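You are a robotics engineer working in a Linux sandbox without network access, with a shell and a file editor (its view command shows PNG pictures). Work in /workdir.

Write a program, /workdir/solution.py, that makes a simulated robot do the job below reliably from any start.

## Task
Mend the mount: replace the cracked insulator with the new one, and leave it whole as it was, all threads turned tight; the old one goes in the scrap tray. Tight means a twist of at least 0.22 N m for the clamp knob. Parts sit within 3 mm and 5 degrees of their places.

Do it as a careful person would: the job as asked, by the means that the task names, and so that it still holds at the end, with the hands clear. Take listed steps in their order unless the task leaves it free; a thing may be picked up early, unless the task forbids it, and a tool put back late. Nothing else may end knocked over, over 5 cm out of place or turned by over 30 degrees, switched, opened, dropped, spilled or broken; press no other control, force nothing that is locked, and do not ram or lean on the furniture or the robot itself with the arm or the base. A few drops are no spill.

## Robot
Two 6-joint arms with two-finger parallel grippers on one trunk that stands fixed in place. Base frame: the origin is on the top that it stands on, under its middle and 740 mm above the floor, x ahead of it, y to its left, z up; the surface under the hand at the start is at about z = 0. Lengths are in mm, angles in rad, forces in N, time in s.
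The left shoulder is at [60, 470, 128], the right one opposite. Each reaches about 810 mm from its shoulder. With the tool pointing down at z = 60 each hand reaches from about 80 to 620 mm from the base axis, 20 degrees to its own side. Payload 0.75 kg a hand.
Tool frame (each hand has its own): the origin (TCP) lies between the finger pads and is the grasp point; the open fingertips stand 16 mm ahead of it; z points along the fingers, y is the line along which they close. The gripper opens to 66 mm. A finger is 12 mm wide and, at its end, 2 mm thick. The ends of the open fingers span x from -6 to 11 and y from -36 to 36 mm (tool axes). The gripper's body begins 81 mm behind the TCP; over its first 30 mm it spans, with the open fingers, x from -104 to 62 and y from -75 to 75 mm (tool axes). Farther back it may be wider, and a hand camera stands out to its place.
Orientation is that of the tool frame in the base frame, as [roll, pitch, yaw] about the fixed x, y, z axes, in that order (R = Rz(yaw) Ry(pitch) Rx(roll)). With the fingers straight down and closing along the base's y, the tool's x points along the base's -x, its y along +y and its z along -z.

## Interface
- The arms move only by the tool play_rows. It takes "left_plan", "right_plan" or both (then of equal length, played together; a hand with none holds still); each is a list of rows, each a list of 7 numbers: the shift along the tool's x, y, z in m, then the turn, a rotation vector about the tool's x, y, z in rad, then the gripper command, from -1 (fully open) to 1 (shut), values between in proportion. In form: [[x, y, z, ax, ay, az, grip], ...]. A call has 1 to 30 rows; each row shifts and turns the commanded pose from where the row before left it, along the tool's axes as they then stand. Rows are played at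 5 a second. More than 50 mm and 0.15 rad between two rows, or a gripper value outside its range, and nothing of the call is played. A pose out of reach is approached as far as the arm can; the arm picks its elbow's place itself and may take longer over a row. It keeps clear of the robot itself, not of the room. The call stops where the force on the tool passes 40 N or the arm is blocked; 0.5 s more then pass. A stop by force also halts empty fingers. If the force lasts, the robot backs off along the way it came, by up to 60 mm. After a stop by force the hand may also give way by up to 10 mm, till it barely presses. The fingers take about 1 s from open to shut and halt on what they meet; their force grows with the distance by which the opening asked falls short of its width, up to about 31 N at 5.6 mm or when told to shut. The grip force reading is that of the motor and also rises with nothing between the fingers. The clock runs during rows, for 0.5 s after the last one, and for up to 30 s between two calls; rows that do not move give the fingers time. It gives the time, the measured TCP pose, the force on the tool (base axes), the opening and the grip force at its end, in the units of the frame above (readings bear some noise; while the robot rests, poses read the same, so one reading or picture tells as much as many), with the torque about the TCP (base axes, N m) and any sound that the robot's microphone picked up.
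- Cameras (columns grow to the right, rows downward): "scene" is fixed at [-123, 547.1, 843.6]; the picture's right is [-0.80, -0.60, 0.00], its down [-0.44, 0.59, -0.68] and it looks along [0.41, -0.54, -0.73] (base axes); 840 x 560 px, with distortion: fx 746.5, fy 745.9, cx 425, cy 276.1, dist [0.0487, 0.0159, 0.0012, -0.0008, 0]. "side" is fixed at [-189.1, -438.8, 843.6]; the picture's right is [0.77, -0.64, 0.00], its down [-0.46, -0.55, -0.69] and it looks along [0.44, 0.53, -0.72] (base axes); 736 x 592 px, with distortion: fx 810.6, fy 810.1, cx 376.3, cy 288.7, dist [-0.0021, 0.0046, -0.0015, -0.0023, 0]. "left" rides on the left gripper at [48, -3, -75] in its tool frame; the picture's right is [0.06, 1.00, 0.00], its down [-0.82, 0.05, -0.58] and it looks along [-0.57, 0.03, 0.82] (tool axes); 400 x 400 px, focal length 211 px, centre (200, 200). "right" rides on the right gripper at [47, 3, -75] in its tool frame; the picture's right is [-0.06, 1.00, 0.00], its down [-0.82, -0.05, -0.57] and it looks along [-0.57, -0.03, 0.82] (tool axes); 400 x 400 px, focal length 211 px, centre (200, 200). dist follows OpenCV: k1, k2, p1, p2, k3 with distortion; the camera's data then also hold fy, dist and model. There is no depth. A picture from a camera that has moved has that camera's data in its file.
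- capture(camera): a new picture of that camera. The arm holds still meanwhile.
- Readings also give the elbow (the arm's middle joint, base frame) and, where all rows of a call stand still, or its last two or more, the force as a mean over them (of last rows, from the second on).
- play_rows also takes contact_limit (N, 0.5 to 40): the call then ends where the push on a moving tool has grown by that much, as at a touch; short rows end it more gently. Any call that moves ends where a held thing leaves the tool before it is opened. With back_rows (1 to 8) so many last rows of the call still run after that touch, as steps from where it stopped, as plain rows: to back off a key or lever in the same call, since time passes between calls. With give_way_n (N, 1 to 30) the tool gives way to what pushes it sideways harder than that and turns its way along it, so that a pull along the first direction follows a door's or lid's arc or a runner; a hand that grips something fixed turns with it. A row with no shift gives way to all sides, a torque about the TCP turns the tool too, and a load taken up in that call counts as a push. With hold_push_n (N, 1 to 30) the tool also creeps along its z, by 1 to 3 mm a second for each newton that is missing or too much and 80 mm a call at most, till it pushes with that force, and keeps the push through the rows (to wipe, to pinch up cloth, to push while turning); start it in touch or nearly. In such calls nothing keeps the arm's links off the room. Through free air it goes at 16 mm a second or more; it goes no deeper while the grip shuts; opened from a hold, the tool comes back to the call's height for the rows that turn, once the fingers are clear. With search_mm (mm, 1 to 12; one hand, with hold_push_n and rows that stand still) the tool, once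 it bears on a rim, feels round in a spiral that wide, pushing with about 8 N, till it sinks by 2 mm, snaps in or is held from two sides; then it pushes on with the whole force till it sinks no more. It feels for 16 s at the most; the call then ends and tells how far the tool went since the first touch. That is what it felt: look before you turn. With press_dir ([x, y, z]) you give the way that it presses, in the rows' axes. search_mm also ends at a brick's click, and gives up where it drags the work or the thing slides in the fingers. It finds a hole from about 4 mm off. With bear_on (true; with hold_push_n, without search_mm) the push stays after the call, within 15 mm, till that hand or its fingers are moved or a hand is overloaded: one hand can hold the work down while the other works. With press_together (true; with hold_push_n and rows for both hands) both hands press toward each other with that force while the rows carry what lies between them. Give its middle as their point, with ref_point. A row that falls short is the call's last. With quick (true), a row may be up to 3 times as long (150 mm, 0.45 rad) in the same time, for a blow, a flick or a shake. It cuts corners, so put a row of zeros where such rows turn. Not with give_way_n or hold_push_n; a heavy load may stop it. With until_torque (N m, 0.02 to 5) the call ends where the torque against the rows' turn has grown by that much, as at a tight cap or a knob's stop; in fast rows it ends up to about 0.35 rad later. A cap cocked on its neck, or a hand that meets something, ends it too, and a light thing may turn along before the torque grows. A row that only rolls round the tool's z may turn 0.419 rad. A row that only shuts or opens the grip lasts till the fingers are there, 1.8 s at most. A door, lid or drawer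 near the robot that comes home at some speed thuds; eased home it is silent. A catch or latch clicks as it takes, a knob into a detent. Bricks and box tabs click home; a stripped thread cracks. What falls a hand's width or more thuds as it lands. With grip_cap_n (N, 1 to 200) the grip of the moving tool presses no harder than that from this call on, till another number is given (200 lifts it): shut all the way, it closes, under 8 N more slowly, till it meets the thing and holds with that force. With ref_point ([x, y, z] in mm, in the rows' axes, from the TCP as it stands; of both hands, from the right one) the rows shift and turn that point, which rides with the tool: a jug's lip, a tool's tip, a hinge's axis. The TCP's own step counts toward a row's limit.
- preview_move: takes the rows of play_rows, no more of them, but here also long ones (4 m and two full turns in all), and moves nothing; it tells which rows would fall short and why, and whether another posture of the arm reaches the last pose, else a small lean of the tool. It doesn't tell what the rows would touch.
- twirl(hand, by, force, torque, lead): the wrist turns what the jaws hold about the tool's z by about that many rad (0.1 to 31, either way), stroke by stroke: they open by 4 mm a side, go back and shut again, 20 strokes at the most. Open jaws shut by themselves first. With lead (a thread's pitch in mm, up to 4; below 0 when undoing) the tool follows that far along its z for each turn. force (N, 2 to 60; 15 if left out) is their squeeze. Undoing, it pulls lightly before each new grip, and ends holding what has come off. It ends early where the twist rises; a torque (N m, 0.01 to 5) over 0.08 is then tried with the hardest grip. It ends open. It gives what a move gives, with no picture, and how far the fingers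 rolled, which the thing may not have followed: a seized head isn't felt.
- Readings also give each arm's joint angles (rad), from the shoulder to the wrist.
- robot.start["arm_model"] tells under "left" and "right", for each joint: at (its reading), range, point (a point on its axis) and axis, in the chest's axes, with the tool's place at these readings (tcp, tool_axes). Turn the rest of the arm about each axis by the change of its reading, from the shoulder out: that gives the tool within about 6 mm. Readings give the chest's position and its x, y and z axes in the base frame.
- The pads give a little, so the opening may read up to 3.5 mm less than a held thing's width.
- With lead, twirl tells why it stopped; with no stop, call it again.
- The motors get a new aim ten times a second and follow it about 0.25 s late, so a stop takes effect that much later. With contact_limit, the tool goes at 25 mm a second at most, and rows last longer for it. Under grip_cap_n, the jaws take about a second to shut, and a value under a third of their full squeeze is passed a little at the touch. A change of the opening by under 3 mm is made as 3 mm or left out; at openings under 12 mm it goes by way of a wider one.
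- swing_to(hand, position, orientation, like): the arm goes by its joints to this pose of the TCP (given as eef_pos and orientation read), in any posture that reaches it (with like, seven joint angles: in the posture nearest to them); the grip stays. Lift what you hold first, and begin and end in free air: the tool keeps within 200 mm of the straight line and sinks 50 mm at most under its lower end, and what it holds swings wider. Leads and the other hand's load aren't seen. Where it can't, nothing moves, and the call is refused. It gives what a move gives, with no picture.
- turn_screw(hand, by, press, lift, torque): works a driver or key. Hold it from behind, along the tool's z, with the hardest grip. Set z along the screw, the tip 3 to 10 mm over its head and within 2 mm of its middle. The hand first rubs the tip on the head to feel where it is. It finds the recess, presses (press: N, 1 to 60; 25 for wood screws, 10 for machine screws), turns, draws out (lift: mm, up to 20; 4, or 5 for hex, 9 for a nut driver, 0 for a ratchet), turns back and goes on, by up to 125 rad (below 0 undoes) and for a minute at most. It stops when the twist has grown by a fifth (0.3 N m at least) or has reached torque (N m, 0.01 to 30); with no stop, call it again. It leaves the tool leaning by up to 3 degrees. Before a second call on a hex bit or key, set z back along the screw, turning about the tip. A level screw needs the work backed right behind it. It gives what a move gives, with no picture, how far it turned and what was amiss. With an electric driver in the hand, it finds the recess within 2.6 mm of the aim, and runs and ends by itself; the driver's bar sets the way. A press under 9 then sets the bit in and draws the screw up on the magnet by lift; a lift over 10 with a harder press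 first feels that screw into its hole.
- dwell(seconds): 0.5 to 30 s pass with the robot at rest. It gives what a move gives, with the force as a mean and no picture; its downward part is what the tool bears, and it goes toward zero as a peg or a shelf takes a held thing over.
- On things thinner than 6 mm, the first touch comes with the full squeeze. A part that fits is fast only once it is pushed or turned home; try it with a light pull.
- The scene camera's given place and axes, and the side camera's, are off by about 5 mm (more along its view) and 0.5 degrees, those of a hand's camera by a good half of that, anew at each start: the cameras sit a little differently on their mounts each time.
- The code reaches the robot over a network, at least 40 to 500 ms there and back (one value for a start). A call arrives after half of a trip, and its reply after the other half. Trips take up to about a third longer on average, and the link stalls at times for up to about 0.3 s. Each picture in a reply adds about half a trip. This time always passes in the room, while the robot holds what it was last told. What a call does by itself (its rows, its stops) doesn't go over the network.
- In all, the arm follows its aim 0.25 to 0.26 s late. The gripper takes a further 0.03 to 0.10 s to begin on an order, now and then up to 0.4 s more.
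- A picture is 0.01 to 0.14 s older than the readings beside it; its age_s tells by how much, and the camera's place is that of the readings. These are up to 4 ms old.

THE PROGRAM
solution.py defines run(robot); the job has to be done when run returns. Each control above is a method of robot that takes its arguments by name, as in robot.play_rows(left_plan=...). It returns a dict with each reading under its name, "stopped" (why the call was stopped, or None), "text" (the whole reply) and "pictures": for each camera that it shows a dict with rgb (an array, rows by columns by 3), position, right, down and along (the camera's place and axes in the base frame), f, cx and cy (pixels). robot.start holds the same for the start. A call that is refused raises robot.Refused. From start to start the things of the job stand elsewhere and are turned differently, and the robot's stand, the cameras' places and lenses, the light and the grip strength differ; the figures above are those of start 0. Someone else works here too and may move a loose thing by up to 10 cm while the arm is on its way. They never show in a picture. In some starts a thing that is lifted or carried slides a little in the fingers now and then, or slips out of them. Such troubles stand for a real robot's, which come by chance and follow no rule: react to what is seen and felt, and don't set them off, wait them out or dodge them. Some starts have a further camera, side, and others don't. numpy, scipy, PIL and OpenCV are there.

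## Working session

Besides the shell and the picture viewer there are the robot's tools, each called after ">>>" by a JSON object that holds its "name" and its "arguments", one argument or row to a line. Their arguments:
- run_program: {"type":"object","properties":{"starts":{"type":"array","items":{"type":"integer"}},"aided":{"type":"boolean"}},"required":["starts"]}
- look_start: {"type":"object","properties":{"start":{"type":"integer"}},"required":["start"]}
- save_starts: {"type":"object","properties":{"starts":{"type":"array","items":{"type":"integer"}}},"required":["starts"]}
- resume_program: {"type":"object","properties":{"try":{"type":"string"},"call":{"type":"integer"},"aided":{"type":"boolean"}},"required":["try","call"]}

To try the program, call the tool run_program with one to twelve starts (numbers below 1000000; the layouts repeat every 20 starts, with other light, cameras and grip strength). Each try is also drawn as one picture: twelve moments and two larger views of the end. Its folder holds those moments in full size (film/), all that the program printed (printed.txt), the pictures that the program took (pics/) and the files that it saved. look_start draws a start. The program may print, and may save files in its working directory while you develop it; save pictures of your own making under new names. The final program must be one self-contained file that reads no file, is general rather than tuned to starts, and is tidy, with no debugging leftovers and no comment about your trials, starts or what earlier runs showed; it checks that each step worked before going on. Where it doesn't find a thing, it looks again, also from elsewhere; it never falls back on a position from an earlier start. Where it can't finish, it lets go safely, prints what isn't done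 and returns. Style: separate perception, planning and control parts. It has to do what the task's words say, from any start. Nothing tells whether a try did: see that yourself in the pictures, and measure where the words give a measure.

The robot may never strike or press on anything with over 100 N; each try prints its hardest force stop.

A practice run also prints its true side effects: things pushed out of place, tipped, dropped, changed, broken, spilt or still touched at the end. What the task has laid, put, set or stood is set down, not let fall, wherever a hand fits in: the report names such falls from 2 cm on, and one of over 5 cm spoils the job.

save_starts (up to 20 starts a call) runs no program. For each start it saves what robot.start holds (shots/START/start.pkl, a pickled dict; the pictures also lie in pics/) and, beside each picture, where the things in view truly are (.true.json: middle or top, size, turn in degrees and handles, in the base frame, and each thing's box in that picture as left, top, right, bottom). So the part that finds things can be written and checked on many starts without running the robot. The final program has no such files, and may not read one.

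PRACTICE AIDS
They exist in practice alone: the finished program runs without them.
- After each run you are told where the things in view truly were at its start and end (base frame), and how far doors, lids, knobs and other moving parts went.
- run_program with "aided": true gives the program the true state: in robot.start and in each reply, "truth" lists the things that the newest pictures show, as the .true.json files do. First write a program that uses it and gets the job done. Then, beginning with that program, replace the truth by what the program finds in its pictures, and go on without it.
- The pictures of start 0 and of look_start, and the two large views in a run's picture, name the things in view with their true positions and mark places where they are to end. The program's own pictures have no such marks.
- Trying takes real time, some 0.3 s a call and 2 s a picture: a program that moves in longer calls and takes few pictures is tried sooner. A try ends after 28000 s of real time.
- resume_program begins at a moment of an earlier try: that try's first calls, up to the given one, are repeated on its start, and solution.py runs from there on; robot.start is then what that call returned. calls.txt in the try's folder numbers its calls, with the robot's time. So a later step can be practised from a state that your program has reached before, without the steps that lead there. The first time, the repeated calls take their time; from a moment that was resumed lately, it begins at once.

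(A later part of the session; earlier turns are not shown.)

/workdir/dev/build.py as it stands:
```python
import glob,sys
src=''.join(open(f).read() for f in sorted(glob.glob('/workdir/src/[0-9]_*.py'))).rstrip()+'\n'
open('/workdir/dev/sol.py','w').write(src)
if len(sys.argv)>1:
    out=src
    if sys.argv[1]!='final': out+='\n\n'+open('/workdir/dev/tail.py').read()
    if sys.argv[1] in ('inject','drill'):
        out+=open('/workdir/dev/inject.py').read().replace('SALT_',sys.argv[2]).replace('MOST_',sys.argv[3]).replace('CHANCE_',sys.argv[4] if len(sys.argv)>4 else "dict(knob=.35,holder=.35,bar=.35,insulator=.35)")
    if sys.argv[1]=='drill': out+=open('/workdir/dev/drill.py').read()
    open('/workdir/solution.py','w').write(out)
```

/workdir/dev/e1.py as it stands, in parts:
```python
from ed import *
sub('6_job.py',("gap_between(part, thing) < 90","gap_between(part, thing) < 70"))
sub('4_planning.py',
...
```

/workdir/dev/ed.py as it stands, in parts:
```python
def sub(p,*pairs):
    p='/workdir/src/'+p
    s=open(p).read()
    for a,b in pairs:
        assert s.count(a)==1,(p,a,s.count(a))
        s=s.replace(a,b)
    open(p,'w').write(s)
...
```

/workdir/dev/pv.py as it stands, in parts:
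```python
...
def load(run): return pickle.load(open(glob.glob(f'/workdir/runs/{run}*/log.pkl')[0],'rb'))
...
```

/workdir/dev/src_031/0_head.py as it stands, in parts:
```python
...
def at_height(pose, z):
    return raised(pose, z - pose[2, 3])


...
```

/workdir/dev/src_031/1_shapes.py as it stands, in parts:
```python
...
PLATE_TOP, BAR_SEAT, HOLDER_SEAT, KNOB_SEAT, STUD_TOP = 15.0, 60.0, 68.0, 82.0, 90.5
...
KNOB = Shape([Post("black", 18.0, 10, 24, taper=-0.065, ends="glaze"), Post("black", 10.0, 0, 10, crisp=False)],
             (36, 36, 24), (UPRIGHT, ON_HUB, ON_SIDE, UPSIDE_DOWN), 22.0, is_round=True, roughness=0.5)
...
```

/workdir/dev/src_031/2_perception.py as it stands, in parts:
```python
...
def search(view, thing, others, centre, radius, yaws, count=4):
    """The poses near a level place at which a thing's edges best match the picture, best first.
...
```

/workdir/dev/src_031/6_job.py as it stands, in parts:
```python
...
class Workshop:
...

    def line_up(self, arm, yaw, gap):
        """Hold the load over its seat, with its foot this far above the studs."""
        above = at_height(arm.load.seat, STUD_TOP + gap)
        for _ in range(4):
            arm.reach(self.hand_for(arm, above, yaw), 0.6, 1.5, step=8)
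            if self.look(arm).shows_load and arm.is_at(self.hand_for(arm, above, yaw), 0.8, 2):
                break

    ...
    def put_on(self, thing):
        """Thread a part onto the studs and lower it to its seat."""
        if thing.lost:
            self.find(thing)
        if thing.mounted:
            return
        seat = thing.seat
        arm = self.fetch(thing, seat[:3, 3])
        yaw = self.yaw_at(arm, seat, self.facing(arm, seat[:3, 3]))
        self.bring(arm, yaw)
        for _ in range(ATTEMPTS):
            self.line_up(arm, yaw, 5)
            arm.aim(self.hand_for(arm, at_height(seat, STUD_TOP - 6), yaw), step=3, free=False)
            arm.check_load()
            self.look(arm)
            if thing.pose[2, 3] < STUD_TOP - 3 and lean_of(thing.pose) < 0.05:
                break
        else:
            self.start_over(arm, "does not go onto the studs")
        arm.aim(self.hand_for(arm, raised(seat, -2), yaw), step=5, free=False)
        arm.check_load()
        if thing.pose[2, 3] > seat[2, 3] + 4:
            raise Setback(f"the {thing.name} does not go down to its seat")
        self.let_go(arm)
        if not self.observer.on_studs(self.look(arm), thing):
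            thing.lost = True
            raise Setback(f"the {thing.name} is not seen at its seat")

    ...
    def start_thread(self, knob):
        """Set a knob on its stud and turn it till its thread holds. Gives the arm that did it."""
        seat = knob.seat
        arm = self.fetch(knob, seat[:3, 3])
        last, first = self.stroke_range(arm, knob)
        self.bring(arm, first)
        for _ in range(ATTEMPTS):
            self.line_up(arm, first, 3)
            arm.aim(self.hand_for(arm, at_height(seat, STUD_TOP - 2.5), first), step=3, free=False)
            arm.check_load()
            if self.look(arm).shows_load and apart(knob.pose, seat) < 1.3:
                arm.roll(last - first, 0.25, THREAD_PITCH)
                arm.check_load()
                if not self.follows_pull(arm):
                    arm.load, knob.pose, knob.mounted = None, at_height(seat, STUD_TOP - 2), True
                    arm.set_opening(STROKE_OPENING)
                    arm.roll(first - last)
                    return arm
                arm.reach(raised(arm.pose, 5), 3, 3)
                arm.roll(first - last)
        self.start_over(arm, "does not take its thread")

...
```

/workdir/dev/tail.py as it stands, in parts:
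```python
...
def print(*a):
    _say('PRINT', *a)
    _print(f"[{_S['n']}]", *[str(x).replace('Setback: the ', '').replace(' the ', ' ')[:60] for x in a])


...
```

```bash
cd /workdir; python - <<'EOF'
import glob
for f in sorted(glob.glob('runs/03[12]_*/calls.txt')):
    calls=[l.split() for l in open(f)]; last=0; run=0; out=[]
    for c in calls:
        t=float(c[1]); d=t-last; last=t
        if c[3]=='capture':
            if run>=5: out.append(f'{c[0]}({run})')
            run=0
        elif 2.25<d<2.95: run+=1
    print(f.split('/')[1][-2:],len(calls),' '.join(out))
EOF
grep -n "line_up" runs/024_start*/trace.txt | head -3; awk '/start_thread/{p=1} p{print} /roll/{if(p&&++n>1)exit}' $(ls runs/024_start*/trace.txt | head -1) | cut -c1-190 | tail -22
```

```text
60 452 109(7) 313(5) 448(6)
61 469 77(15) 123(5) 244(5) 332(5) 347(5) 401(8) 415(5) 465(6)
62 401 68(7) 115(8) 339(5) 397(8)
63 389 385(6)
64 467 73(13) 130(15) 177(5) 341(5) 388(12) 463(11)
65 479 111(9) 158(5) 238(5) 373(5) 420(7)
66 496 68(8) 115(5) 322(5) 351(5) 358(5) 365(6) 417(17) 491(8)
67 434 67(5) 115(6) 293(6) 366(6) 430(7)
68 451 113(6) 384(16) 447(8)
69 417 66(7) 113(7) 343(5) 412(5)
70 475 69(8) 179(5) 295(5) 326(5) 363(5) 415(5) 426(5) 471(7)
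71 527 66(7) 200(6) 338(5) 392(5) 399(6) 409(6) 456(9) 523(8)
72 453 70(9) 115(5) 295(5) 337(5) 387(10) 449(7)
73 401 67(7) 397(6)
74 450 67(5) 113(7) 387(7) 446(6)
75 473 112(5) 390(12) 469(6)
76 414 351(5) 372(5)
77 417 67(8) 114(5) 350(5) 413(5)
78 622 78(15) 135(16) 348(6) 396(8) 422(6) 429(6) 436(6) 570(6) 618(8)
79 482 68(8) 478(6)
[299]       travel left (96.8 147.8 70.1 yaw -39 lean 179.8)
[302]       look left (95.2 149.0 67.5 yaw -39 lean 179.3)  mount 0.95/143 d 1.8 0.5 0.2 | -0.0 0.5 0.1
[302]       confirm True knob 0.82/50 d -0.0 1.8 0.3 | 0.0 0.0 -0.0 (97.1 146.0 0.3 yaw -174 lean 0.0)  TRUE 98.8 145.1 foot 0.0 tilt 0 yaw 145.0
[305]       look left (97.5 146.1 25.2 yaw -39 lean 179.8)  mount 0.98/118 d 0.4 0.1 0.1 | -0.1 0.1 -0.1
[305]       confirm True knob 0.83/75 d 1.0 -0.4 0.7 | -0.2 0.1 -0.0 (96.1 146.3 0.7 yaw -174 lean 0.3)  TRUE 98.8 145.1 foot 0.0 tilt 0 yaw 145.0
[310]       look left (96.3 146.1 50.6 yaw -39 lean 179.9)  mount 1.00/66 d 0.1 -0.5 -0.2 | 0.0 0.0 -0.1
               knob 0.97/65 d -0.1 -0.0 -0.0 | -0.4 -0.2 -0.0 grasp 0.4 0.1 23.1 at (96.1 146.4 27.5 yaw -174 lean 0.6) TRUE 98.8 145.1 foot 27.0 tilt 0 yaw 145.0
[310]     travel left (223.1 2.6 143.6 yaw 84 lean 179.3)
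[314]     look left (223.4 2.5 145.6 yaw 84 lean 179.4)  mount 0.99/164 d -0.6 0.9 -0.3 | 0.1 -0.2 0.1
             knob 0.97/58 d -0.1 0.0 -0.2 | 0.0 -0.0 -0.0 grasp 0.3 0.2 23.2 at (223.3 2.5 122.3 yaw -52 lean 0.2) TRUE 224.1 2.5 foot 121.0 tilt 1 yaw -92.0
[320]     reach (223.2 2.5 116.7 yaw 84 lean 179.4) n=6 e 0.7 0.1 0.3 | -0.3 0.1 -0.1 F 1 -6 5 w 35.1
[321]     look left (224.6 2.6 117.4 yaw 84 lean 179.5)  mount 0.99/152 d -0.4 0.1 -0.4 | -0.0 -0.2 -0.0
             knob 0.97/61 d -0.8 0.9 -1.4 | -0.7 -1.1 -0.0 grasp -0.9 0.2 24.7 at (224.7 3.7 92.8 yaw -51 lean 1.3) TRUE 225.1 3.5 foot 91.0 tilt 1 yaw -81.0
[323]     reach (223.0 0.8 118.2 yaw 84 lean 178.2) n=2 e -0.3 -0.1 0.7 | 0.1 -0.2 0.2 F 2 -3 4 w 35.1
[324]     look left (223.1 0.8 119.0 yaw 84 lean 177.9)  mount 0.99/154 d -0.0 -0.1 0.0 | -0.0 -0.0 -0.0
             knob 0.95/58 d -0.1 0.1 -0.2 | 0.0 -0.1 -0.0 grasp -1.0 0.1 24.9 at (223.3 2.7 94.2 yaw -51 lean 0.4) TRUE 223.1 2.5 foot 92.0 tilt 1 yaw -80.0
[325]     press (223.0 0.6 112.8 yaw 84 lean 178.2) e -0.3 0.2 2.3 | 0.1 0.1 0.1 F -2 3 9 w 35.1
[326]     look left (223.2 0.7 115.2 yaw 84 lean 177.9)  mount 0.99/154 d 0.2 -0.0 -0.1 | -0.0 -0.1 0.0
             knob 0.93/57 d -0.0 0.1 -0.3 | -0.3 -0.3 -0.0 grasp -1.1 0.1 25.2 at (223.3 2.8 90.1 yaw -51 lean 0.2) TRUE 223.1 2.5 foot 89.0 tilt 0 yaw -80.0
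[327]     roll -5.40 (223.0 1.6 112.2 yaw 135 lean 178.1) F 0 -3 12 T [0.44, -0.08, 0.04] w 35.1
[328]     press (223.0 1.6 116.2 yaw 135 lean 178.1) e -0.4 0.2 -3.2 | 0.2 0.0 -0.1 F -4 12 -25 w 35.1
[335]   roll -5.40 (223.0 1.7 108.0 yaw 135 lean 179.9) F 1 -5 1 T [0.23, 0.04, 0.06] w 35.1
```

```bash
cd /workdir; python - <<'EOF'
import glob,re
for f in sorted(glob.glob('runs/02[347]_*/trace.txt')):
    L=open(f).read().split('\n'); out=[]; on=False
    for l in L:
        if 'start_thread' in l: on=True; cur=[]
        if not on: continue
        m=re.search(r'knob \S+ d .* grasp (\S+) (\S+) (\S+) at \((\S+) (\S+) (\S+) yaw \S+ lean (\S+)\) TRUE (\S+) (\S+) foot (\S+)',l)
        if m and 85<float(m[6])<130: cur.append(f"{float(m[6]):.0f}/{float(m[10]):.0f}g{float(m[3]):.1f}")
        m=re.search(r'reach .* n=(\d+)',l)
        if m and cur: cur.append('n'+m[1])
        if re.search(r'\] +press',l) and cur: out.append(' '.join(cur)); on=False
    print(f.split('/')[1][:3],f.split('/')[1][-2:],' || '.join(out))
EOF
```

```text
023 28 122/122g23.0 n2 94/93g23.2 || 121/120g21.5 n6 94/93g21.3 n6 93/92g21.3
023 29 116/117g22.5 n4 94/95g22.6 n3 94/95g22.7 || 122/121g22.9 n1 93/92g22.9
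023 30 122/122g23.5 n2 93/92g23.4 n2 92/91g23.6 n6 94/93g23.6 n3 92/91g23.6 || 120/120g22.7 n1 93/93g22.8 n2 95/94g22.8
023 31 
023 32 125/124g22.3 n6 94/94g22.4 n4 93/93g22.4 || 121/121g23.7 n3 94/94g23.9
023 33 121/120g22.2 n6 90/89g25.8 n5 90/89g29.0 n3 91/89g31.1 n4 93/92g31.6 || 121/120g23.9 n1 93/92g24.4 n2 94/93g24.0
023 34 122/121g21.2 n1 93/92g21.2 || 119/119g22.8 n1 92/92g23.2 n2 92/92g23.3
023 35 113/113g29.0 n2 94/93g29.1 n3 92/92g29.0 || 106/103g37.8 n2 93/90g37.9 || 121/121g22.4 n4 94/93g22.0 n1 94/93g22.1 n2 94/92g22.6 n2 93/92g22.7
023 36 
023 37 122/122g22.3 n2 92/92g22.4 n3 93/92g22.6 || 120/120g23.6 n3 93/93g23.8
024 40 122/121g23.2 n6 93/91g24.7 n2 94/92g24.9 || 120/119g20.9 n1 94/92g20.9
024 41 122/121g22.1 n6 94/93g22.1 || 119/118g22.5 n2 94/93g22.5
024 42 123/122g22.8 n2 93/89g23.1 n2 94/91g23.1 n1 93/90g23.2 || 122/121g22.2 n1 93/92g22.4
024 43 122/121g22.6 n3 94/92g22.5 n3 93/92g22.5 n1 94/93g22.5 n1 93/92g22.5 || 121/120g21.7 n2 94/93g21.9 n2 94/92g21.9 n1 93/92g21.9 n1 93/92g21.9
024 44 123/122g21.8 n6 95/94g21.8 n1 93/92g21.8 n1 94/93g21.8 || 120/119g22.0 n3 93/92g22.0
024 45 121/120g21.2 n3 94/93g21.3 || 120/119g21.8 n5 93/89g22.0 n2 93/90g22.5 n1 93/91g22.6 n2 94/92g22.7
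024 46 122/121g21.8 n5 94/92g21.9 n6 95/94g21.9 n2 93/92g21.9 n1 93/92g21.9 || 120/119g20.9 n5 94/92g20.8
024 47 124/122g21.0 n1 93/92g20.9 n1 93/91g20.8 || 121/120g21.0 n3 92/91g21.0
024 48 122/121g21.7 n2 93/91g21.6 n2 94/92g21.6 n4 93/92g21.5 || 121/120g21.1 n6 95/93g21.2 n1 93/92g21.1
024 49 118/117g22.6 n1 93/92g22.3 n2 93/92g22.2 n1 94/93g22.1 n1 93/92g22.1 || 120/119g23.2 n6 91/89g26.0 n2 91/89g28.4 n1 91/89g30.1 n2 91/89g31.9
027 50 124/122g22.0 n4 94/89g21.4 n6 96/94g19.1 n6 93/91g18.8 || 120/118g22.0 n6 91/89g24.4 n6 92/89g28.8 n2 91/89g30.1 n2 92/89g33.0
027 51 120/118g25.0 n1 94/92g25.3 n1 93/91g25.4 || 121/120g21.3 n2 94/93g21.3
027 54 121/120g22.2 n6 92/91g22.6 n2 93/92g22.6 n3 92/91g22.6 n1 96/92g21.8 || 121/119g22.0 n1 95/94g22.0 n4 94/93g22.0 n2 94/92g21.9 n4 94/92g21.9
027 56 121/120g22.0 n6 94/90g26.2 n3 95/88g25.8 || 120/119g22.4 n3 94/93g22.4
027 57 118/117g22.4 n4 95/89g20.7 n6 91/89g25.4 n6 93/89g27.9 n1 91/89g29.3 || 120/119g21.5 n5 94/92g21.6 n3 94/92g21.6
```

```bash
cd /workdir/dev; python - <<'EOF'
from ed import *
sub('6_job.py',
("            self.line_up(arm, first, 3)\n","            self.line_up(arm, first)\n"),
("            self.line_up(arm, yaw, 5)\n","            self.line_up(arm, yaw)\n"),
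('''    def line_up(self, arm, yaw, gap):
        """Hold the load over its seat, with its foot this far above the studs."""
        above = at_height(arm.load.seat, STUD_TOP + gap)
''','''    def line_up(self, arm, yaw):
        """Hold the load over its seat, just so far above the studs that it cannot catch on them."""
        above = at_height(arm.load.seat, STUD_TOP + (7 if arm.load.shape is KNOB else 5))
'''))
EOF
grep -n "line_up" tail.py; python build.py tail; cd ..; python -c "import solution"; rm -f trace.txt
cat > dev/knobs.py <<'EOF'
import glob,re,sys
for f in sorted(glob.glob(f'/workdir/runs/{sys.argv[1]}_*/trace.txt')):
    L=open(f).read().split('\n'); out=[]; on=False
    for l in L:
        if 'start_thread' in l: on=True; cur=[]
        if not on: continue
        m=re.search(r'knob \S+ d .* grasp (\S+) (\S+) (\S+) at \((\S+) (\S+) (\S+) yaw \S+ lean (\S+)\) TRUE (\S+) (\S+) foot (\S+)',l)
        if m and 85<float(m[6])<130: cur.append(f"{float(m[6]):.0f}/{float(m[10]):.0f}g{float(m[3]):.0f}")
        m=re.search(r'reach .* n=(\d+)',l)
        if m and cur: cur.append('n'+m[1])
        if re.search(r'\] +press',l) and cur: cur.append('P')
        if re.search(r'\] +roll',l) and cur: cur.append('R')
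        if re.search(r'\] {1,3}(roll|grip)',l) and cur: out.append(' '.join(cur[:-1])); on=False
    print(f.split('/')[-2][-2:],' || '.join(out))
EOF
python dev/knobs.py 024 | cut -c1-200
```

```text
139:    if callable(_v) and _n not in ('__init__', 'terrain', 'arms_for', 'facing', 'hand_for', 'stroke_range', 'shut_on', 'follows_pull', 'let_go', 'lift', 'persist', 'bearer', 'takers', 'turn_down', 'line_up', 'fetch', 'nearest_arms', 'views_of', 'sights', 'check_place', 'yaw_at', 'bring', 'grip_knob', 'stand_up', 'righter', 'is_in_place'):
40 122/121g23 n6 93/91g25 n2 94/92g25 P 90/89g25 R P || 120/119g21 n1 94/92g21 P 91/89g21 R P
41 122/121g22 n6 94/93g22 P 90/89g23 R P || 119/118g22 n2 94/93g22 P 90/89g23 R P
42 123/122g23 n2 93/89g23 n2 94/91g23 n1 93/90g23 P 90/89g24 R P || 122/121g22 n1 93/92g22 P 90/89g23 R P
43 122/121g23 n3 94/92g22 n3 93/92g22 n1 94/93g22 n1 93/92g22 P 91/89g23 R P || 121/120g22 n2 94/93g22 n2 94/92g22 n1 93/92g22 n1 93/92g22 P 91/89g22 R P
44 123/122g22 n6 95/94g22 n1 93/92g22 n1 94/93g22 P 90/89g22 R P n5 || 120/119g22 n3 93/92g22 P 90/89g22 R P
45 121/120g21 n3 94/93g21 P 90/89g21 R P || 120/119g22 n5 93/89g22 n2 93/90g22 n1 93/91g23 n2 94/92g23 P 90/89g23 R P
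46 122/121g22 n5 94/92g22 n6 95/94g22 n2 93/92g22 n1 93/92g22 P 90/89g23 R P || 120/119g21 n5 94/92g21 P 90/89g21 R P
47 124/122g21 n1 93/92g21 n1 93/91g21 P 90/89g21 R P || 121/120g21 n3 92/91g21 P 90/89g21 R P
48 122/121g22 n2 93/91g22 n2 94/92g22 n4 93/92g22 P 90/89g22 R P || 121/120g21 n6 95/93g21 n1 93/92g21 P 90/89g21 R P
49 118/117g23 n1 93/92g22 n2 93/92g22 n1 94/93g22 n1 93/92g22 P 91/88g23 R P || 120/119g23 n6 91/89g26 n2 91/89g28 n1 91/89g30 n2 91/89g32 P 91/89g32 R P
```

>>> {"name": "run_program", "arguments": {
  "starts": [78,50,57,49,33,42,45,56],
  "aided": true
}}

```text
start 78: the program ran to its end; ended at 966 s after 460 calls; force stops 0; side effects: none; picture: runs/033_start78/film.png
truly, at the start (base frame, mm): insulator middle [240.0, 213.0, 23.0], turned 118.0 degrees; insulator middle [230.0, -5.0, 38.0], turned -90.0 degrees; copper feed bar middle [230.0, 50.0, 64.0], turned -90.0 degrees; electrode holder middle [230.0, 50.0, 79.0], turned -90.0 degrees; clamp knob middle [230.0, 105.0, 94.0], turned -90.0 degrees; clamp knob middle [230.0, -5.0, 94.0], turned -90.0 degrees; cracked insulator middle [230.0, 105.0, 38.0], turned -90.0 degrees; scrap tray top [87.0, -187.0, 4.0], turned -91.0 degrees; leaflet middle [454.0, 107.0, 133.0], turned -90.0 degrees; scrap tray middle [87.0, -187.0, 18.0], turned -91.0 degrees
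truly, at the end (base frame, mm): insulator middle [230.0, 105.0, 38.0], turned 117.0 degrees; insulator middle [230.0, -5.0, 38.0], turned -90.0 degrees; copper feed bar middle [229.0, 50.0, 64.0], turned -90.0 degrees; electrode holder middle [230.0, 49.0, 79.0], turned -90.0 degrees; clamp knob middle [230.0, 105.0, 94.0], turned 41.0 degrees; clamp knob middle [230.0, -5.0, 94.0], turned -10.0 degrees; cracked insulator middle [88.0, -185.0, 27.0], turned -75.0 degrees; scrap tray top [87.0, -187.0, 4.0], turned -91.0 degrees; scrap tray middle [87.0, -187.0, 18.0], turned -91.0 degrees
[391] The right knob is tight: wrist read 0.45 N m.
[456] The left knob is tight: wrist read 0.47 N m.
[460] The mount is mended, and cracked insulator is in scrap tray.
[460] calls 460 cpu 42

start 50: the program ran to its end; ended at 1008 s after 487 calls; force stops 0; side effects: none; picture: runs/033_start50/film.png
truly, at the start (base frame, mm): insulator middle [161.0, 177.0, 23.0], turned 114.0 degrees; insulator middle [280.0, 45.0, 38.0], turned -90.0 degrees; copper feed bar middle [280.0, 100.0, 64.0], turned -90.0 degrees; electrode holder middle [280.0, 100.0, 79.0], turned -90.0 degrees; clamp knob middle [280.0, 155.0, 94.0], turned -90.0 degrees; clamp knob middle [280.0, 45.0, 94.0], turned -90.0 degrees; cracked insulator middle [280.0, 155.0, 38.0], turned -90.0 degrees; scrap tray top [136.0, -99.0, 4.0], turned -79.0 degrees; scrap tray middle [136.0, -99.0, 18.0], turned -79.0 degrees; leaflet middle [591.0, 156.0, 133.0], turned -101.0 degrees
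truly, at the end (base frame, mm): insulator middle [281.0, 155.0, 38.0], turned 83.0 degrees; insulator middle [280.0, 45.0, 38.0], turned -90.0 degrees; copper feed bar middle [281.0, 99.0, 64.0], turned -90.0 degrees; electrode holder middle [281.0, 100.0, 79.0], turned -90.0 degrees; clamp knob middle [280.0, 155.0, 94.0], turned -171.0 degrees; clamp knob middle [280.0, 45.0, 94.0], turned -4.0 degrees; cracked insulator middle [135.0, -100.0, 27.0], turned 59.0 degrees; scrap tray top [137.0, -98.0, 4.0], turned -79.0 degrees
[232] new insulator is not where it was.
[416] The right knob is tight: wrist read 0.40 N m.
[483] The left knob is tight: wrist read 0.43 N m.
[487] The mount is mended, and cracked insulator is in scrap tray.
[487] calls 487 cpu 58

start 57: the program ran to its end; ended at 852 s after 420 calls; force stops 0; side effects: none; picture: runs/033_start57/film.png
truly, at the start (base frame, mm): insulator middle [212.0, 207.0, 23.0], turned -90.0 degrees; insulator middle [230.0, -5.0, 38.0], turned -90.0 degrees; copper feed bar middle [230.0, 50.0, 64.0], turned -90.0 degrees; electrode holder middle [230.0, 50.0, 79.0], turned -90.0 degrees; clamp knob middle [230.0, 105.0, 94.0], turned -90.0 degrees; clamp knob middle [230.0, -5.0, 94.0], turned -90.0 degrees; cracked insulator middle [230.0, 105.0, 38.0], turned -90.0 degrees; scrap tray top [112.0, -220.0, 4.0], turned -78.0 degrees; leaflet middle [434.0, 178.0, 133.0], turned -104.0 degrees; scrap tray middle [112.0, -220.0, 18.0], turned -78.0 degrees
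truly, at the end (base frame, mm): insulator middle [231.0, 104.0, 38.0], turned -90.0 degrees; insulator middle [230.0, -5.0, 38.0], turned -90.0 degrees; copper feed bar middle [230.0, 51.0, 64.0], turned -90.0 degrees; electrode holder middle [230.0, 50.0, 79.0], turned -90.0 degrees; clamp knob middle [230.0, 105.0, 94.0], turned -50.0 degrees; clamp knob middle [230.0, -5.0, 94.0], turned 1.0 degrees; cracked insulator middle [113.0, -218.0, 27.0], turned -91.0 degrees; scrap tray top [113.0, -219.0, 4.0], turned -78.0 degrees; leaflet middle [434.0, 178.0, 133.0], turned -104.0 degrees; scrap tray middle [113.0, -219.0, 18.0], turned -78.0 degrees
[357] The right knob is tight: wrist read 0.47 N m.
[416] The left knob is tight: wrist read 0.41 N m.
[420] The mount is mended, and cracked insulator is in scrap tray.
[420] calls 420 cpu 42

start 49: the program ran to its end; ended at 926 s after 414 calls; force stops 0; side effects: none; picture: runs/033_start49/film.png
truly, at the start (base frame, mm): insulator middle [313.0, 165.0, 23.0], turned 49.0 degrees; insulator middle [280.0, -55.0, 38.0], turned -90.0 degrees; copper feed bar middle [280.0, 0.0, 64.0], turned -90.0 degrees; electrode holder middle [280.0, 0.0, 79.0], turned -90.0 degrees; clamp knob middle [280.0, 55.0, 94.0], turned -90.0 degrees; clamp knob middle [280.0, -55.0, 94.0], turned -90.0 degrees; cracked insulator middle [280.0, 55.0, 38.0], turned -90.0 degrees; scrap tray top [215.0, -196.0, 4.0], turned -105.0 degrees; leaflet middle [481.0, 77.0, 133.0], turned -87.0 degrees; scrap tray middle [215.0, -196.0, 18.0], turned -105.0 degrees
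truly, at the end (base frame, mm): insulator middle [280.0, 54.0, 38.0], turned 64.0 degrees; insulator middle [280.0, -55.0, 38.0], turned -90.0 degrees; copper feed bar middle [281.0, -1.0, 64.0], turned -90.0 degrees; electrode holder middle [281.0, 0.0, 79.0], turned -90.0 degrees; clamp knob middle [280.0, 55.0, 94.0], turned 8.0 degrees; clamp knob middle [280.0, -55.0, 94.0], turned 34.0 degrees; cracked insulator middle [216.0, -197.0, 27.0], turned 60.0 degrees; scrap tray top [215.0, -196.0, 4.0], turned -105.0 degrees; scrap tray middle [215.0, -196.0, 18.0], turned -105.0 degrees
[352] The right knob is tight: wrist read 0.45 N m.
[410] The left knob is tight: wrist read 0.40 N m.
[414] The mount is mended, and cracked insulator is in scrap tray.
[414] calls 414 cpu 59

start 33: the program ran to its end; ended at 897 s after 428 calls; force stops 0; side effects: none; picture: runs/033_start33/film.png
truly, at the start (base frame, mm): insulator middle [150.0, 115.0, 23.0], turned -133.0 degrees; insulator middle [230.0, -5.0, 38.0], turned -90.0 degrees; copper feed bar middle [230.0, 50.0, 64.0], turned -90.0 degrees; electrode holder middle [230.0, 50.0, 79.0], turned -90.0 degrees; clamp knob middle [230.0, 105.0, 94.0], turned -90.0 degrees; clamp knob middle [230.0, -5.0, 94.0], turned -90.0 degrees; cracked insulator middle [230.0, 105.0, 38.0], turned -90.0 degrees; scrap tray top [162.0, -154.0, 4.0], turned -116.0 degrees; leaflet middle [481.0, -45.0, 133.0], turned -85.0 degrees; scrap tray middle [162.0, -154.0, 18.0], turned -116.0 degrees
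truly, at the end (base frame, mm): insulator middle [229.0, 105.0, 38.0], turned -178.0 degrees; insulator middle [230.0, -5.0, 38.0], turned -90.0 degrees; copper feed bar middle [229.0, 50.0, 64.0], turned -90.0 degrees; electrode holder middle [229.0, 49.0, 79.0], turned -90.0 degrees; clamp knob middle [230.0, 105.0, 94.0], turned -1.0 degrees; clamp knob middle [230.0, -5.0, 94.0], turned -16.0 degrees; cracked insulator middle [161.0, -156.0, 27.0], turned 120.0 degrees; scrap tray top [162.0, -154.0, 4.0], turned -116.0 degrees; scrap tray middle [162.0, -154.0, 18.0], turned -116.0 degrees
[363] The right knob is tight: wrist read 0.43 N m.
[424] The left knob is tight: wrist read 0.41 N m.
[428] The mount is mended, and cracked insulator is in scrap tray.
[428] calls 428 cpu 57

start 42: the program ran to its end; ended at 824 s after 426 calls; force stops 0; side effects: none; picture: runs/033_start42/film.png
truly, at the start (base frame, mm): insulator middle [258.0, 328.0, 23.0], turned 98.0 degrees; insulator middle [280.0, 45.0, 38.0], turned -90.0 degrees; copper feed bar middle [280.0, 100.0, 64.0], turned -90.0 degrees; electrode holder middle [280.0, 100.0, 79.0], turned -90.0 degrees; clamp knob middle [280.0, 155.0, 94.0], turned -90.0 degrees; clamp knob middle [280.0, 45.0, 94.0], turned -90.0 degrees; cracked insulator middle [280.0, 155.0, 38.0], turned -90.0 degrees; scrap tray top [304.0, -197.0, 4.0], turned -81.0 degrees; scrap tray middle [304.0, -197.0, 18.0], turned -81.0 degrees; leaflet middle [572.0, -14.0, 133.0], turned -89.0 degrees
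truly, at the end (base frame, mm): insulator middle [281.0, 155.0, 38.0], turned 99.0 degrees; insulator middle [280.0, 45.0, 38.0], turned -90.0 degrees; copper feed bar middle [281.0, 99.0, 64.0], turned -90.0 degrees; electrode holder middle [281.0, 101.0, 79.0], turned -90.0 degrees; clamp knob middle [280.0, 155.0, 94.0], turned 148.0 degrees; clamp knob middle [280.0, 45.0, 94.0], turned 14.0 degrees; cracked insulator middle [306.0, -197.0, 27.0], turned -15.0 degrees; scrap tray top [304.0, -197.0, 4.0], turned -81.0 degrees; scrap tray middle [304.0, -197.0, 18.0], turned -81.0 degrees
[358] The right knob is tight: wrist read 0.47 N m.
[422] The left knob is tight: wrist read 0.40 N m.
[426] The mount is mended, and cracked insulator is in scrap tray.
[426] calls 426 cpu 52

start 45: the program ran to its end; ended at 821 s after 413 calls; force stops 0; side effects: none; picture: runs/033_start45/film.png
truly, at the start (base frame, mm): insulator middle [90.0, 129.0, 23.0], turned -96.0 degrees; insulator middle [230.0, 95.0, 38.0], turned -90.0 degrees; copper feed bar middle [230.0, 150.0, 64.0], turned -90.0 degrees; electrode holder middle [230.0, 150.0, 79.0], turned -90.0 degrees; clamp knob middle [230.0, 205.0, 94.0], turned -90.0 degrees; clamp knob middle [230.0, 95.0, 94.0], turned -90.0 degrees; cracked insulator middle [230.0, 205.0, 38.0], turned -90.0 degrees; scrap tray top [204.0, -194.0, 4.0], turned -59.0 degrees; leaflet middle [451.0, 176.0, 133.0], turned -71.0 degrees; scrap tray middle [204.0, -194.0, 18.0], turned -59.0 degrees
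truly, at the end (base frame, mm): insulator middle [230.0, 206.0, 38.0], turned 161.0 degrees; insulator middle [230.0, 95.0, 38.0], turned -90.0 degrees; copper feed bar middle [229.0, 151.0, 64.0], turned -90.0 degrees; electrode holder middle [230.0, 151.0, 79.0], turned -90.0 degrees; clamp knob middle [230.0, 205.0, 94.0], turned 11.0 degrees; clamp knob middle [230.0, 95.0, 94.0], turned -71.0 degrees; cracked insulator middle [205.0, -196.0, 27.0], turned -30.0 degrees; scrap tray top [204.0, -194.0, 4.0], turned -59.0 degrees; scrap tray middle [204.0, -194.0, 18.0], turned -59.0 degrees; leaflet middle [451.0, 176.0, 133.0], turned -71.0 degrees
[347] The right knob is tight: wrist read 0.42 N m.
[409] The left knob is tight: wrist read 0.43 N m.
[413] The mount is mended, and cracked insulator is in scrap tray.
[413] calls 413 cpu 50

start 56: the program ran to its end; ended at 886 s after 439 calls; force stops 0; side effects: none; picture: runs/033_start56/film.png
truly, at the start (base frame, mm): insulator middle [17.0, 242.0, 23.0], turned -141.0 degrees; insulator middle [180.0, 45.0, 38.0], turned -90.0 degrees; copper feed bar middle [180.0, 100.0, 64.0], turned -90.0 degrees; electrode holder middle [180.0, 100.0, 79.0], turned -90.0 degrees; clamp knob middle [180.0, 155.0, 94.0], turned -90.0 degrees; clamp knob middle [180.0, 45.0, 94.0], turned -90.0 degrees; cracked insulator middle [180.0, 155.0, 38.0], turned -90.0 degrees; scrap tray top [121.0, -241.0, 4.0], turned -63.0 degrees; scrap tray middle [121.0, -241.0, 18.0], turned -63.0 degrees; leaflet middle [462.0, 69.0, 133.0], turned -74.0 degrees
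truly, at the end (base frame, mm): insulator middle [180.0, 156.0, 38.0], turned 173.0 degrees; insulator middle [180.0, 45.0, 38.0], turned -90.0 degrees; copper feed bar middle [181.0, 100.0, 64.0], turned -90.0 degrees; electrode holder middle [180.0, 100.0, 79.0], turned -90.0 degrees; clamp knob middle [180.0, 155.0, 94.0], turned -3.0 degrees; clamp knob middle [180.0, 45.0, 94.0], turned -22.0 degrees; cracked insulator middle [121.0, -241.0, 27.0], turned 91.0 degrees; scrap tray middle [121.0, -241.0, 18.0], turned -63.0 degrees
[364] The right knob is tight: wrist read 0.41 N m.
[435] The left knob is tight: wrist read 0.50 N m.
[439] The mount is mended, and cracked insulator is in scrap tray.
[439] calls 439 cpu 49
```

```bash
cd /workdir; python dev/knobs.py 033 | cut -c1-220
```

```text
33 124/122g22 n2 97/96g23 P 90/89g23 R P || 120/119g22 n1 98/97g22 P 90/89g22 R P
42 121/120g22 n2 97/96g22 n2 98/96g22 n2 98/97g22 P 90/89g22 R P P || 122/120g22 n1 98/96g22 n2 97/95g22 n1 98/96g22 P 90/89g22 R P
45 122/121g22 n1 97/96g22 P 90/89g23 R P || 120/119g23 n5 98/97g23 P 90/89g23 R P
49 119/118g23 n2 97/96g23 n1 98/97g23 n1 97/96g23 n1 97/96g23 P 91/89g23 R P || 123/122g22 n2 97/96g22 P 90/89g22 R P
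50 121/120g21 n6 99/98g21 n6 98/97g21 P 90/89g22 R P || 119/118g23 n1 99/97g23 n2 98/97g23 n1 98/96g23 n1 98/96g23 P 91/89g23 R P
56 123/122g22 n6 98/97g22 n4 98/96g22 P 90/89g22 R P || 121/119g23 n4 98/96g23 n2 98/97g23 n2 97/96g23 n2 96/95g23 P 90/89g23 R P
57 119/118g21 n5 98/97g21 P 90/89g21 R P n5 || 121/120g22 n6 98/97g22 n2 98/96g22 P 90/89g22 R P
78 122/121g22 n3 98/97g22 P 91/89g23 R P || 122/121g21 n2 97/96g21 n5 97/95g21 n1 97/96g21 P 90/89g20 R P
```

```bash
cd /workdir; awk '/\] scrap/{p=1} p{print; if(++n>34) exit}' runs/033_start57/trace.txt | grep -v "look \|^   " | cut -c1-150; awk '/put_on new/{p=1} p{print; if(++n>40) exit}' runs/033_start57/trace.txt | grep "press\|grasp" | cut -c1-170
```

```text
[169] scrap cracked insulator scrap tray
[169]   pick left cracked insulator
[169]     travel left (233.2 102.6 135.5 yaw -90 lean 180.0)
[179]   park left for_both=True
[179]     travel left (97.8 64.0 111.2 yaw -180 lean 179.2)
[183]     set_down left (98.0 64.0 0.0 yaw -90 lean 0.0)
[185]       press (97.8 64.2 38.8 yaw 180 lean 179.0) e 0.5 0.2 2.7 | -0.1 0.1 0.2 F -1 -1 11 w 40.0
[189]       confirm True insulator 0.87/80 d -0.2 0.5 0.1 | 0.2 0.1 0.0 (99.1 64.4 0.1 yaw -90 lean 0.2)  TRUE 99.3 64.1 foot 0.0 tilt 0 yaw -180.0
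[189]   pick right cracked insulator
[189]     travel right (98.9 64.4 90.2 yaw -15 lean 179.8)
[189]       withdraw
[189]         travel left (275.2 469.9 305.0 yaw -0 lean 180.0) 15 15
[194]     confirm True insulator 0.97/95 d 0.3 -0.7 -0.1 | 0.7 0.2 0.0 (98.3 64.0 -0.1 yaw -90 lean 0.7)  TRUE 99.3 64.1 foot 0.0 tilt 0 yaw -180.0
[197]     confirm True insulator 0.91/135 d 0.0 -0.2 -0.4 | 0.5 0.4 -0.0 (97.9 64.0 -0.4 yaw -90 lean 0.6)  TRUE 99.3 64.1 foot 0.0 tilt 0 yaw -180.0
[201]   travel right (115.9 -224.4 132.3 yaw 75 lean 179.3)
[203]   confirm True tray 0.96/74 d -1.9 0.1 0.9 | -0.2 -0.1 0.2 (114.2 -225.5 0.9 yaw 12 lean 0.2)  TRUE 116.3 -222.8 foot 0.0 tilt 0 yaw -78.0
[203]   set_down right (114.2 -225.5 4.0 yaw 0 lean 0.0)
[205]     press (114.5 -224.6 43.7 yaw 75 lean 179.1) e 0.7 1.9 2.5 | 0.2 -0.2 -0.7 F -3 0 17 w 38.9
[209]     confirm True insulator 0.93/77 d -0.1 -0.6 -0.0 | 0.0 -0.2 -0.0 (115.1 -224.0 4.9 yaw -1 lean 0.2)  TRUE 117.3 -220.8 foot 4.0 tilt 0 yaw -9
[209] put_on new insulator
[209]   GRIP None
             insulator 0.84/106 d 0.2 -0.5 -0.3 | 0.1 -0.4 0.0 grasp 0.2 0.1 43.1 at (213.6 206.0 23.0 yaw 0 lean 0.6) TRUE 213.8 204.5 foot 23.0 tilt 0 yaw -90.0
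           insulator 0.90/107 d 0.1 -0.1 -0.1 | -0.3 0.0 0.0 grasp 0.0 0.2 43.2 at (233.0 101.0 120.6 yaw 0 lean 0.7) TRUE 233.2 100.6 foot 120.0 tilt 1 yaw -90.0
           insulator 0.87/101 d -0.1 0.1 0.1 | 0.1 -0.1 -0.0 grasp 0.1 0.1 43.0 at (232.6 102.6 96.1 yaw 1 lean 0.1) TRUE 233.2 102.6 foot 96.0 tilt 1 yaw -90.0
[230]   press (233.4 102.6 127.5 yaw -90 lean 179.5) e -0.5 0.3 0.2 | -0.0 -0.0 0.3 F 0 -1 4 w 39.8
           insulator 0.87/109 d -0.0 -0.0 0.1 | -0.1 0.0 0.0 grasp 0.1 0.1 42.9 at (232.6 102.9 84.5 yaw 1 lean 0.2) TRUE 233.2 102.6 foot 84.0 tilt 1 yaw -90.0
[232]   press (233.3 102.6 55.9 yaw -90 lean 179.6) e -0.1 -0.2 2.2 | -0.4 0.1 -0.1 F -0 -1 15 w 39.8
             bar 1.00/193 d 0.2 0.1 0.4 | 0.0 -0.0 -0.1 grasp -0.4 0.2 16.5 at (133.7 17.7 24.2 yaw 0 lean 0.9) TRUE 135.5 18.2 foot 22.0 tilt 1 yaw -90.0
           bar 1.00/179 d -0.0 0.2 0.1 | -0.0 -0.0 0.0 grasp -0.2 0.2 16.5 at (234.4 46.4 120.9 yaw 0 lean 0.3) TRUE 234.4 47.6 foot 120.0 tilt 1 yaw -90.0
```

```bash
cd /workdir; cat > solution.py <<'EOF'
def run(robot):
    side = "right" if robot.start["right_width"] < 55 else "left"
    robot.play_rows(**{side + "_plan": [[0, 0, 0, 0, 0, 0, -1]] * 8})
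    r = robot.play_rows(**{side + "_plan": [[0, 0, -0.02, 0, 0, 0, -1]] * 4})
    robot.dwell(seconds=2)
    print(side, r[side + "_eef_pos"])
EOF
```

```text
(no output)
```

>>> {"name": "resume_program", "arguments": {
  "try": "033_start57",
  "call": 202
}}

```text
start 57: the program ran to its end; ended at 420 s after 3 calls; force stops 0; side effects: none; picture: runs/034_start57/film.png
truly, at the start (base frame, mm): insulator middle [212.0, 207.0, 23.0], turned -90.0 degrees; insulator middle [230.0, -5.0, 38.0], turned -90.0 degrees; copper feed bar middle [230.0, 50.0, 64.0], turned -90.0 degrees; electrode holder middle [230.0, 50.0, 79.0], turned -90.0 degrees; clamp knob middle [230.0, 105.0, 94.0], turned -90.0 degrees; clamp knob middle [230.0, -5.0, 94.0], turned -90.0 degrees; cracked insulator middle [230.0, 105.0, 38.0], turned -90.0 degrees; scrap tray top [112.0, -220.0, 4.0], turned -78.0 degrees; leaflet middle [434.0, 178.0, 133.0], turned -104.0 degrees; scrap tray middle [112.0, -220.0, 18.0], turned -78.0 degrees
truly, at the end (base frame, mm): insulator middle [212.0, 207.0, 23.0], turned -90.0 degrees; insulator middle [230.0, -5.0, 38.0], turned -90.0 degrees; copper feed bar middle [131.0, 19.0, 4.0], turned -90.0 degrees; electrode holder middle [48.0, 163.0, 11.0], turned -60.0 degrees; clamp knob middle [276.0, 221.0, 12.0], turned 75.0 degrees; clamp knob middle [132.0, 151.0, 12.0], turned -157.0 degrees; cracked insulator middle [121.0, -230.0, 27.0], turned -91.0 degrees; scrap tray top [112.0, -219.0, 4.0], turned -77.0 degrees; scrap tray middle [112.0, -219.0, 18.0], turned -77.0 degrees; leaflet middle [434.0, 178.0, 133.0], turned -104.0 degrees
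right [113.7, -229.8, 211.1]
```

>>> {"name": "resume_program", "arguments": {
  "try": "033_start57",
  "call": 230
}}

```text
start 57: the program ran to its end; ended at 468 s after 3 calls; force stops 0; side effects: none; picture: runs/035_start57/film.png
truly, at the start (base frame, mm): insulator middle [212.0, 207.0, 23.0], turned -90.0 degrees; insulator middle [230.0, -5.0, 38.0], turned -90.0 degrees; copper feed bar middle [230.0, 50.0, 64.0], turned -90.0 degrees; electrode holder middle [230.0, 50.0, 79.0], turned -90.0 degrees; clamp knob middle [230.0, 105.0, 94.0], turned -90.0 degrees; clamp knob middle [230.0, -5.0, 94.0], turned -90.0 degrees; cracked insulator middle [230.0, 105.0, 38.0], turned -90.0 degrees; scrap tray top [112.0, -220.0, 4.0], turned -78.0 degrees; leaflet middle [434.0, 178.0, 133.0], turned -104.0 degrees; scrap tray middle [112.0, -220.0, 18.0], turned -78.0 degrees
truly, at the end (base frame, mm): insulator middle [230.0, 104.0, 38.0], turned -87.0 degrees; insulator middle [230.0, -5.0, 38.0], turned -90.0 degrees; copper feed bar middle [131.0, 19.0, 4.0], turned -90.0 degrees; electrode holder middle [48.0, 163.0, 11.0], turned -60.0 degrees; clamp knob middle [276.0, 221.0, 12.0], turned 75.0 degrees; clamp knob middle [132.0, 151.0, 12.0], turned -157.0 degrees; cracked insulator middle [113.0, -218.0, 27.0], turned -91.0 degrees; scrap tray top [113.0, -219.0, 4.0], turned -78.0 degrees; leaflet middle [434.0, 178.0, 133.0], turned -104.0 degrees; scrap tray middle [113.0, -219.0, 18.0], turned -78.0 degrees
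left [226.9, 102.4, 187.9]
```

```bash
cd /workdir/dev; cp -r ../src src_036; python build.py final; python unused.py; cd ..; python -c "import solution"; awk 'length>120' solution.py; grep -c "" solution.py; md5sum solution.py; ls runs | sed 's/.*start//' | sort -n | uniq | tr '\n' ' '
```

```text
unused run 2320
local outline eye
2333
5ef0c84e43b07e0a67a1ca057ecca1b5  solution.py
0 1 2 3 4 6 8 9 10 11 12 13 14 15 16 17 18 19 20 21 22 23 24 25 26 27 28 29 30 31 32 33 34 35 36 37 40 41 42 43 44 45 46 47 48 49 50 51 52 53 54 55 56 57 60 61 62 63 64 65 66 67 68 69 70 71 72 73 74 75 76 77 78 79 
```

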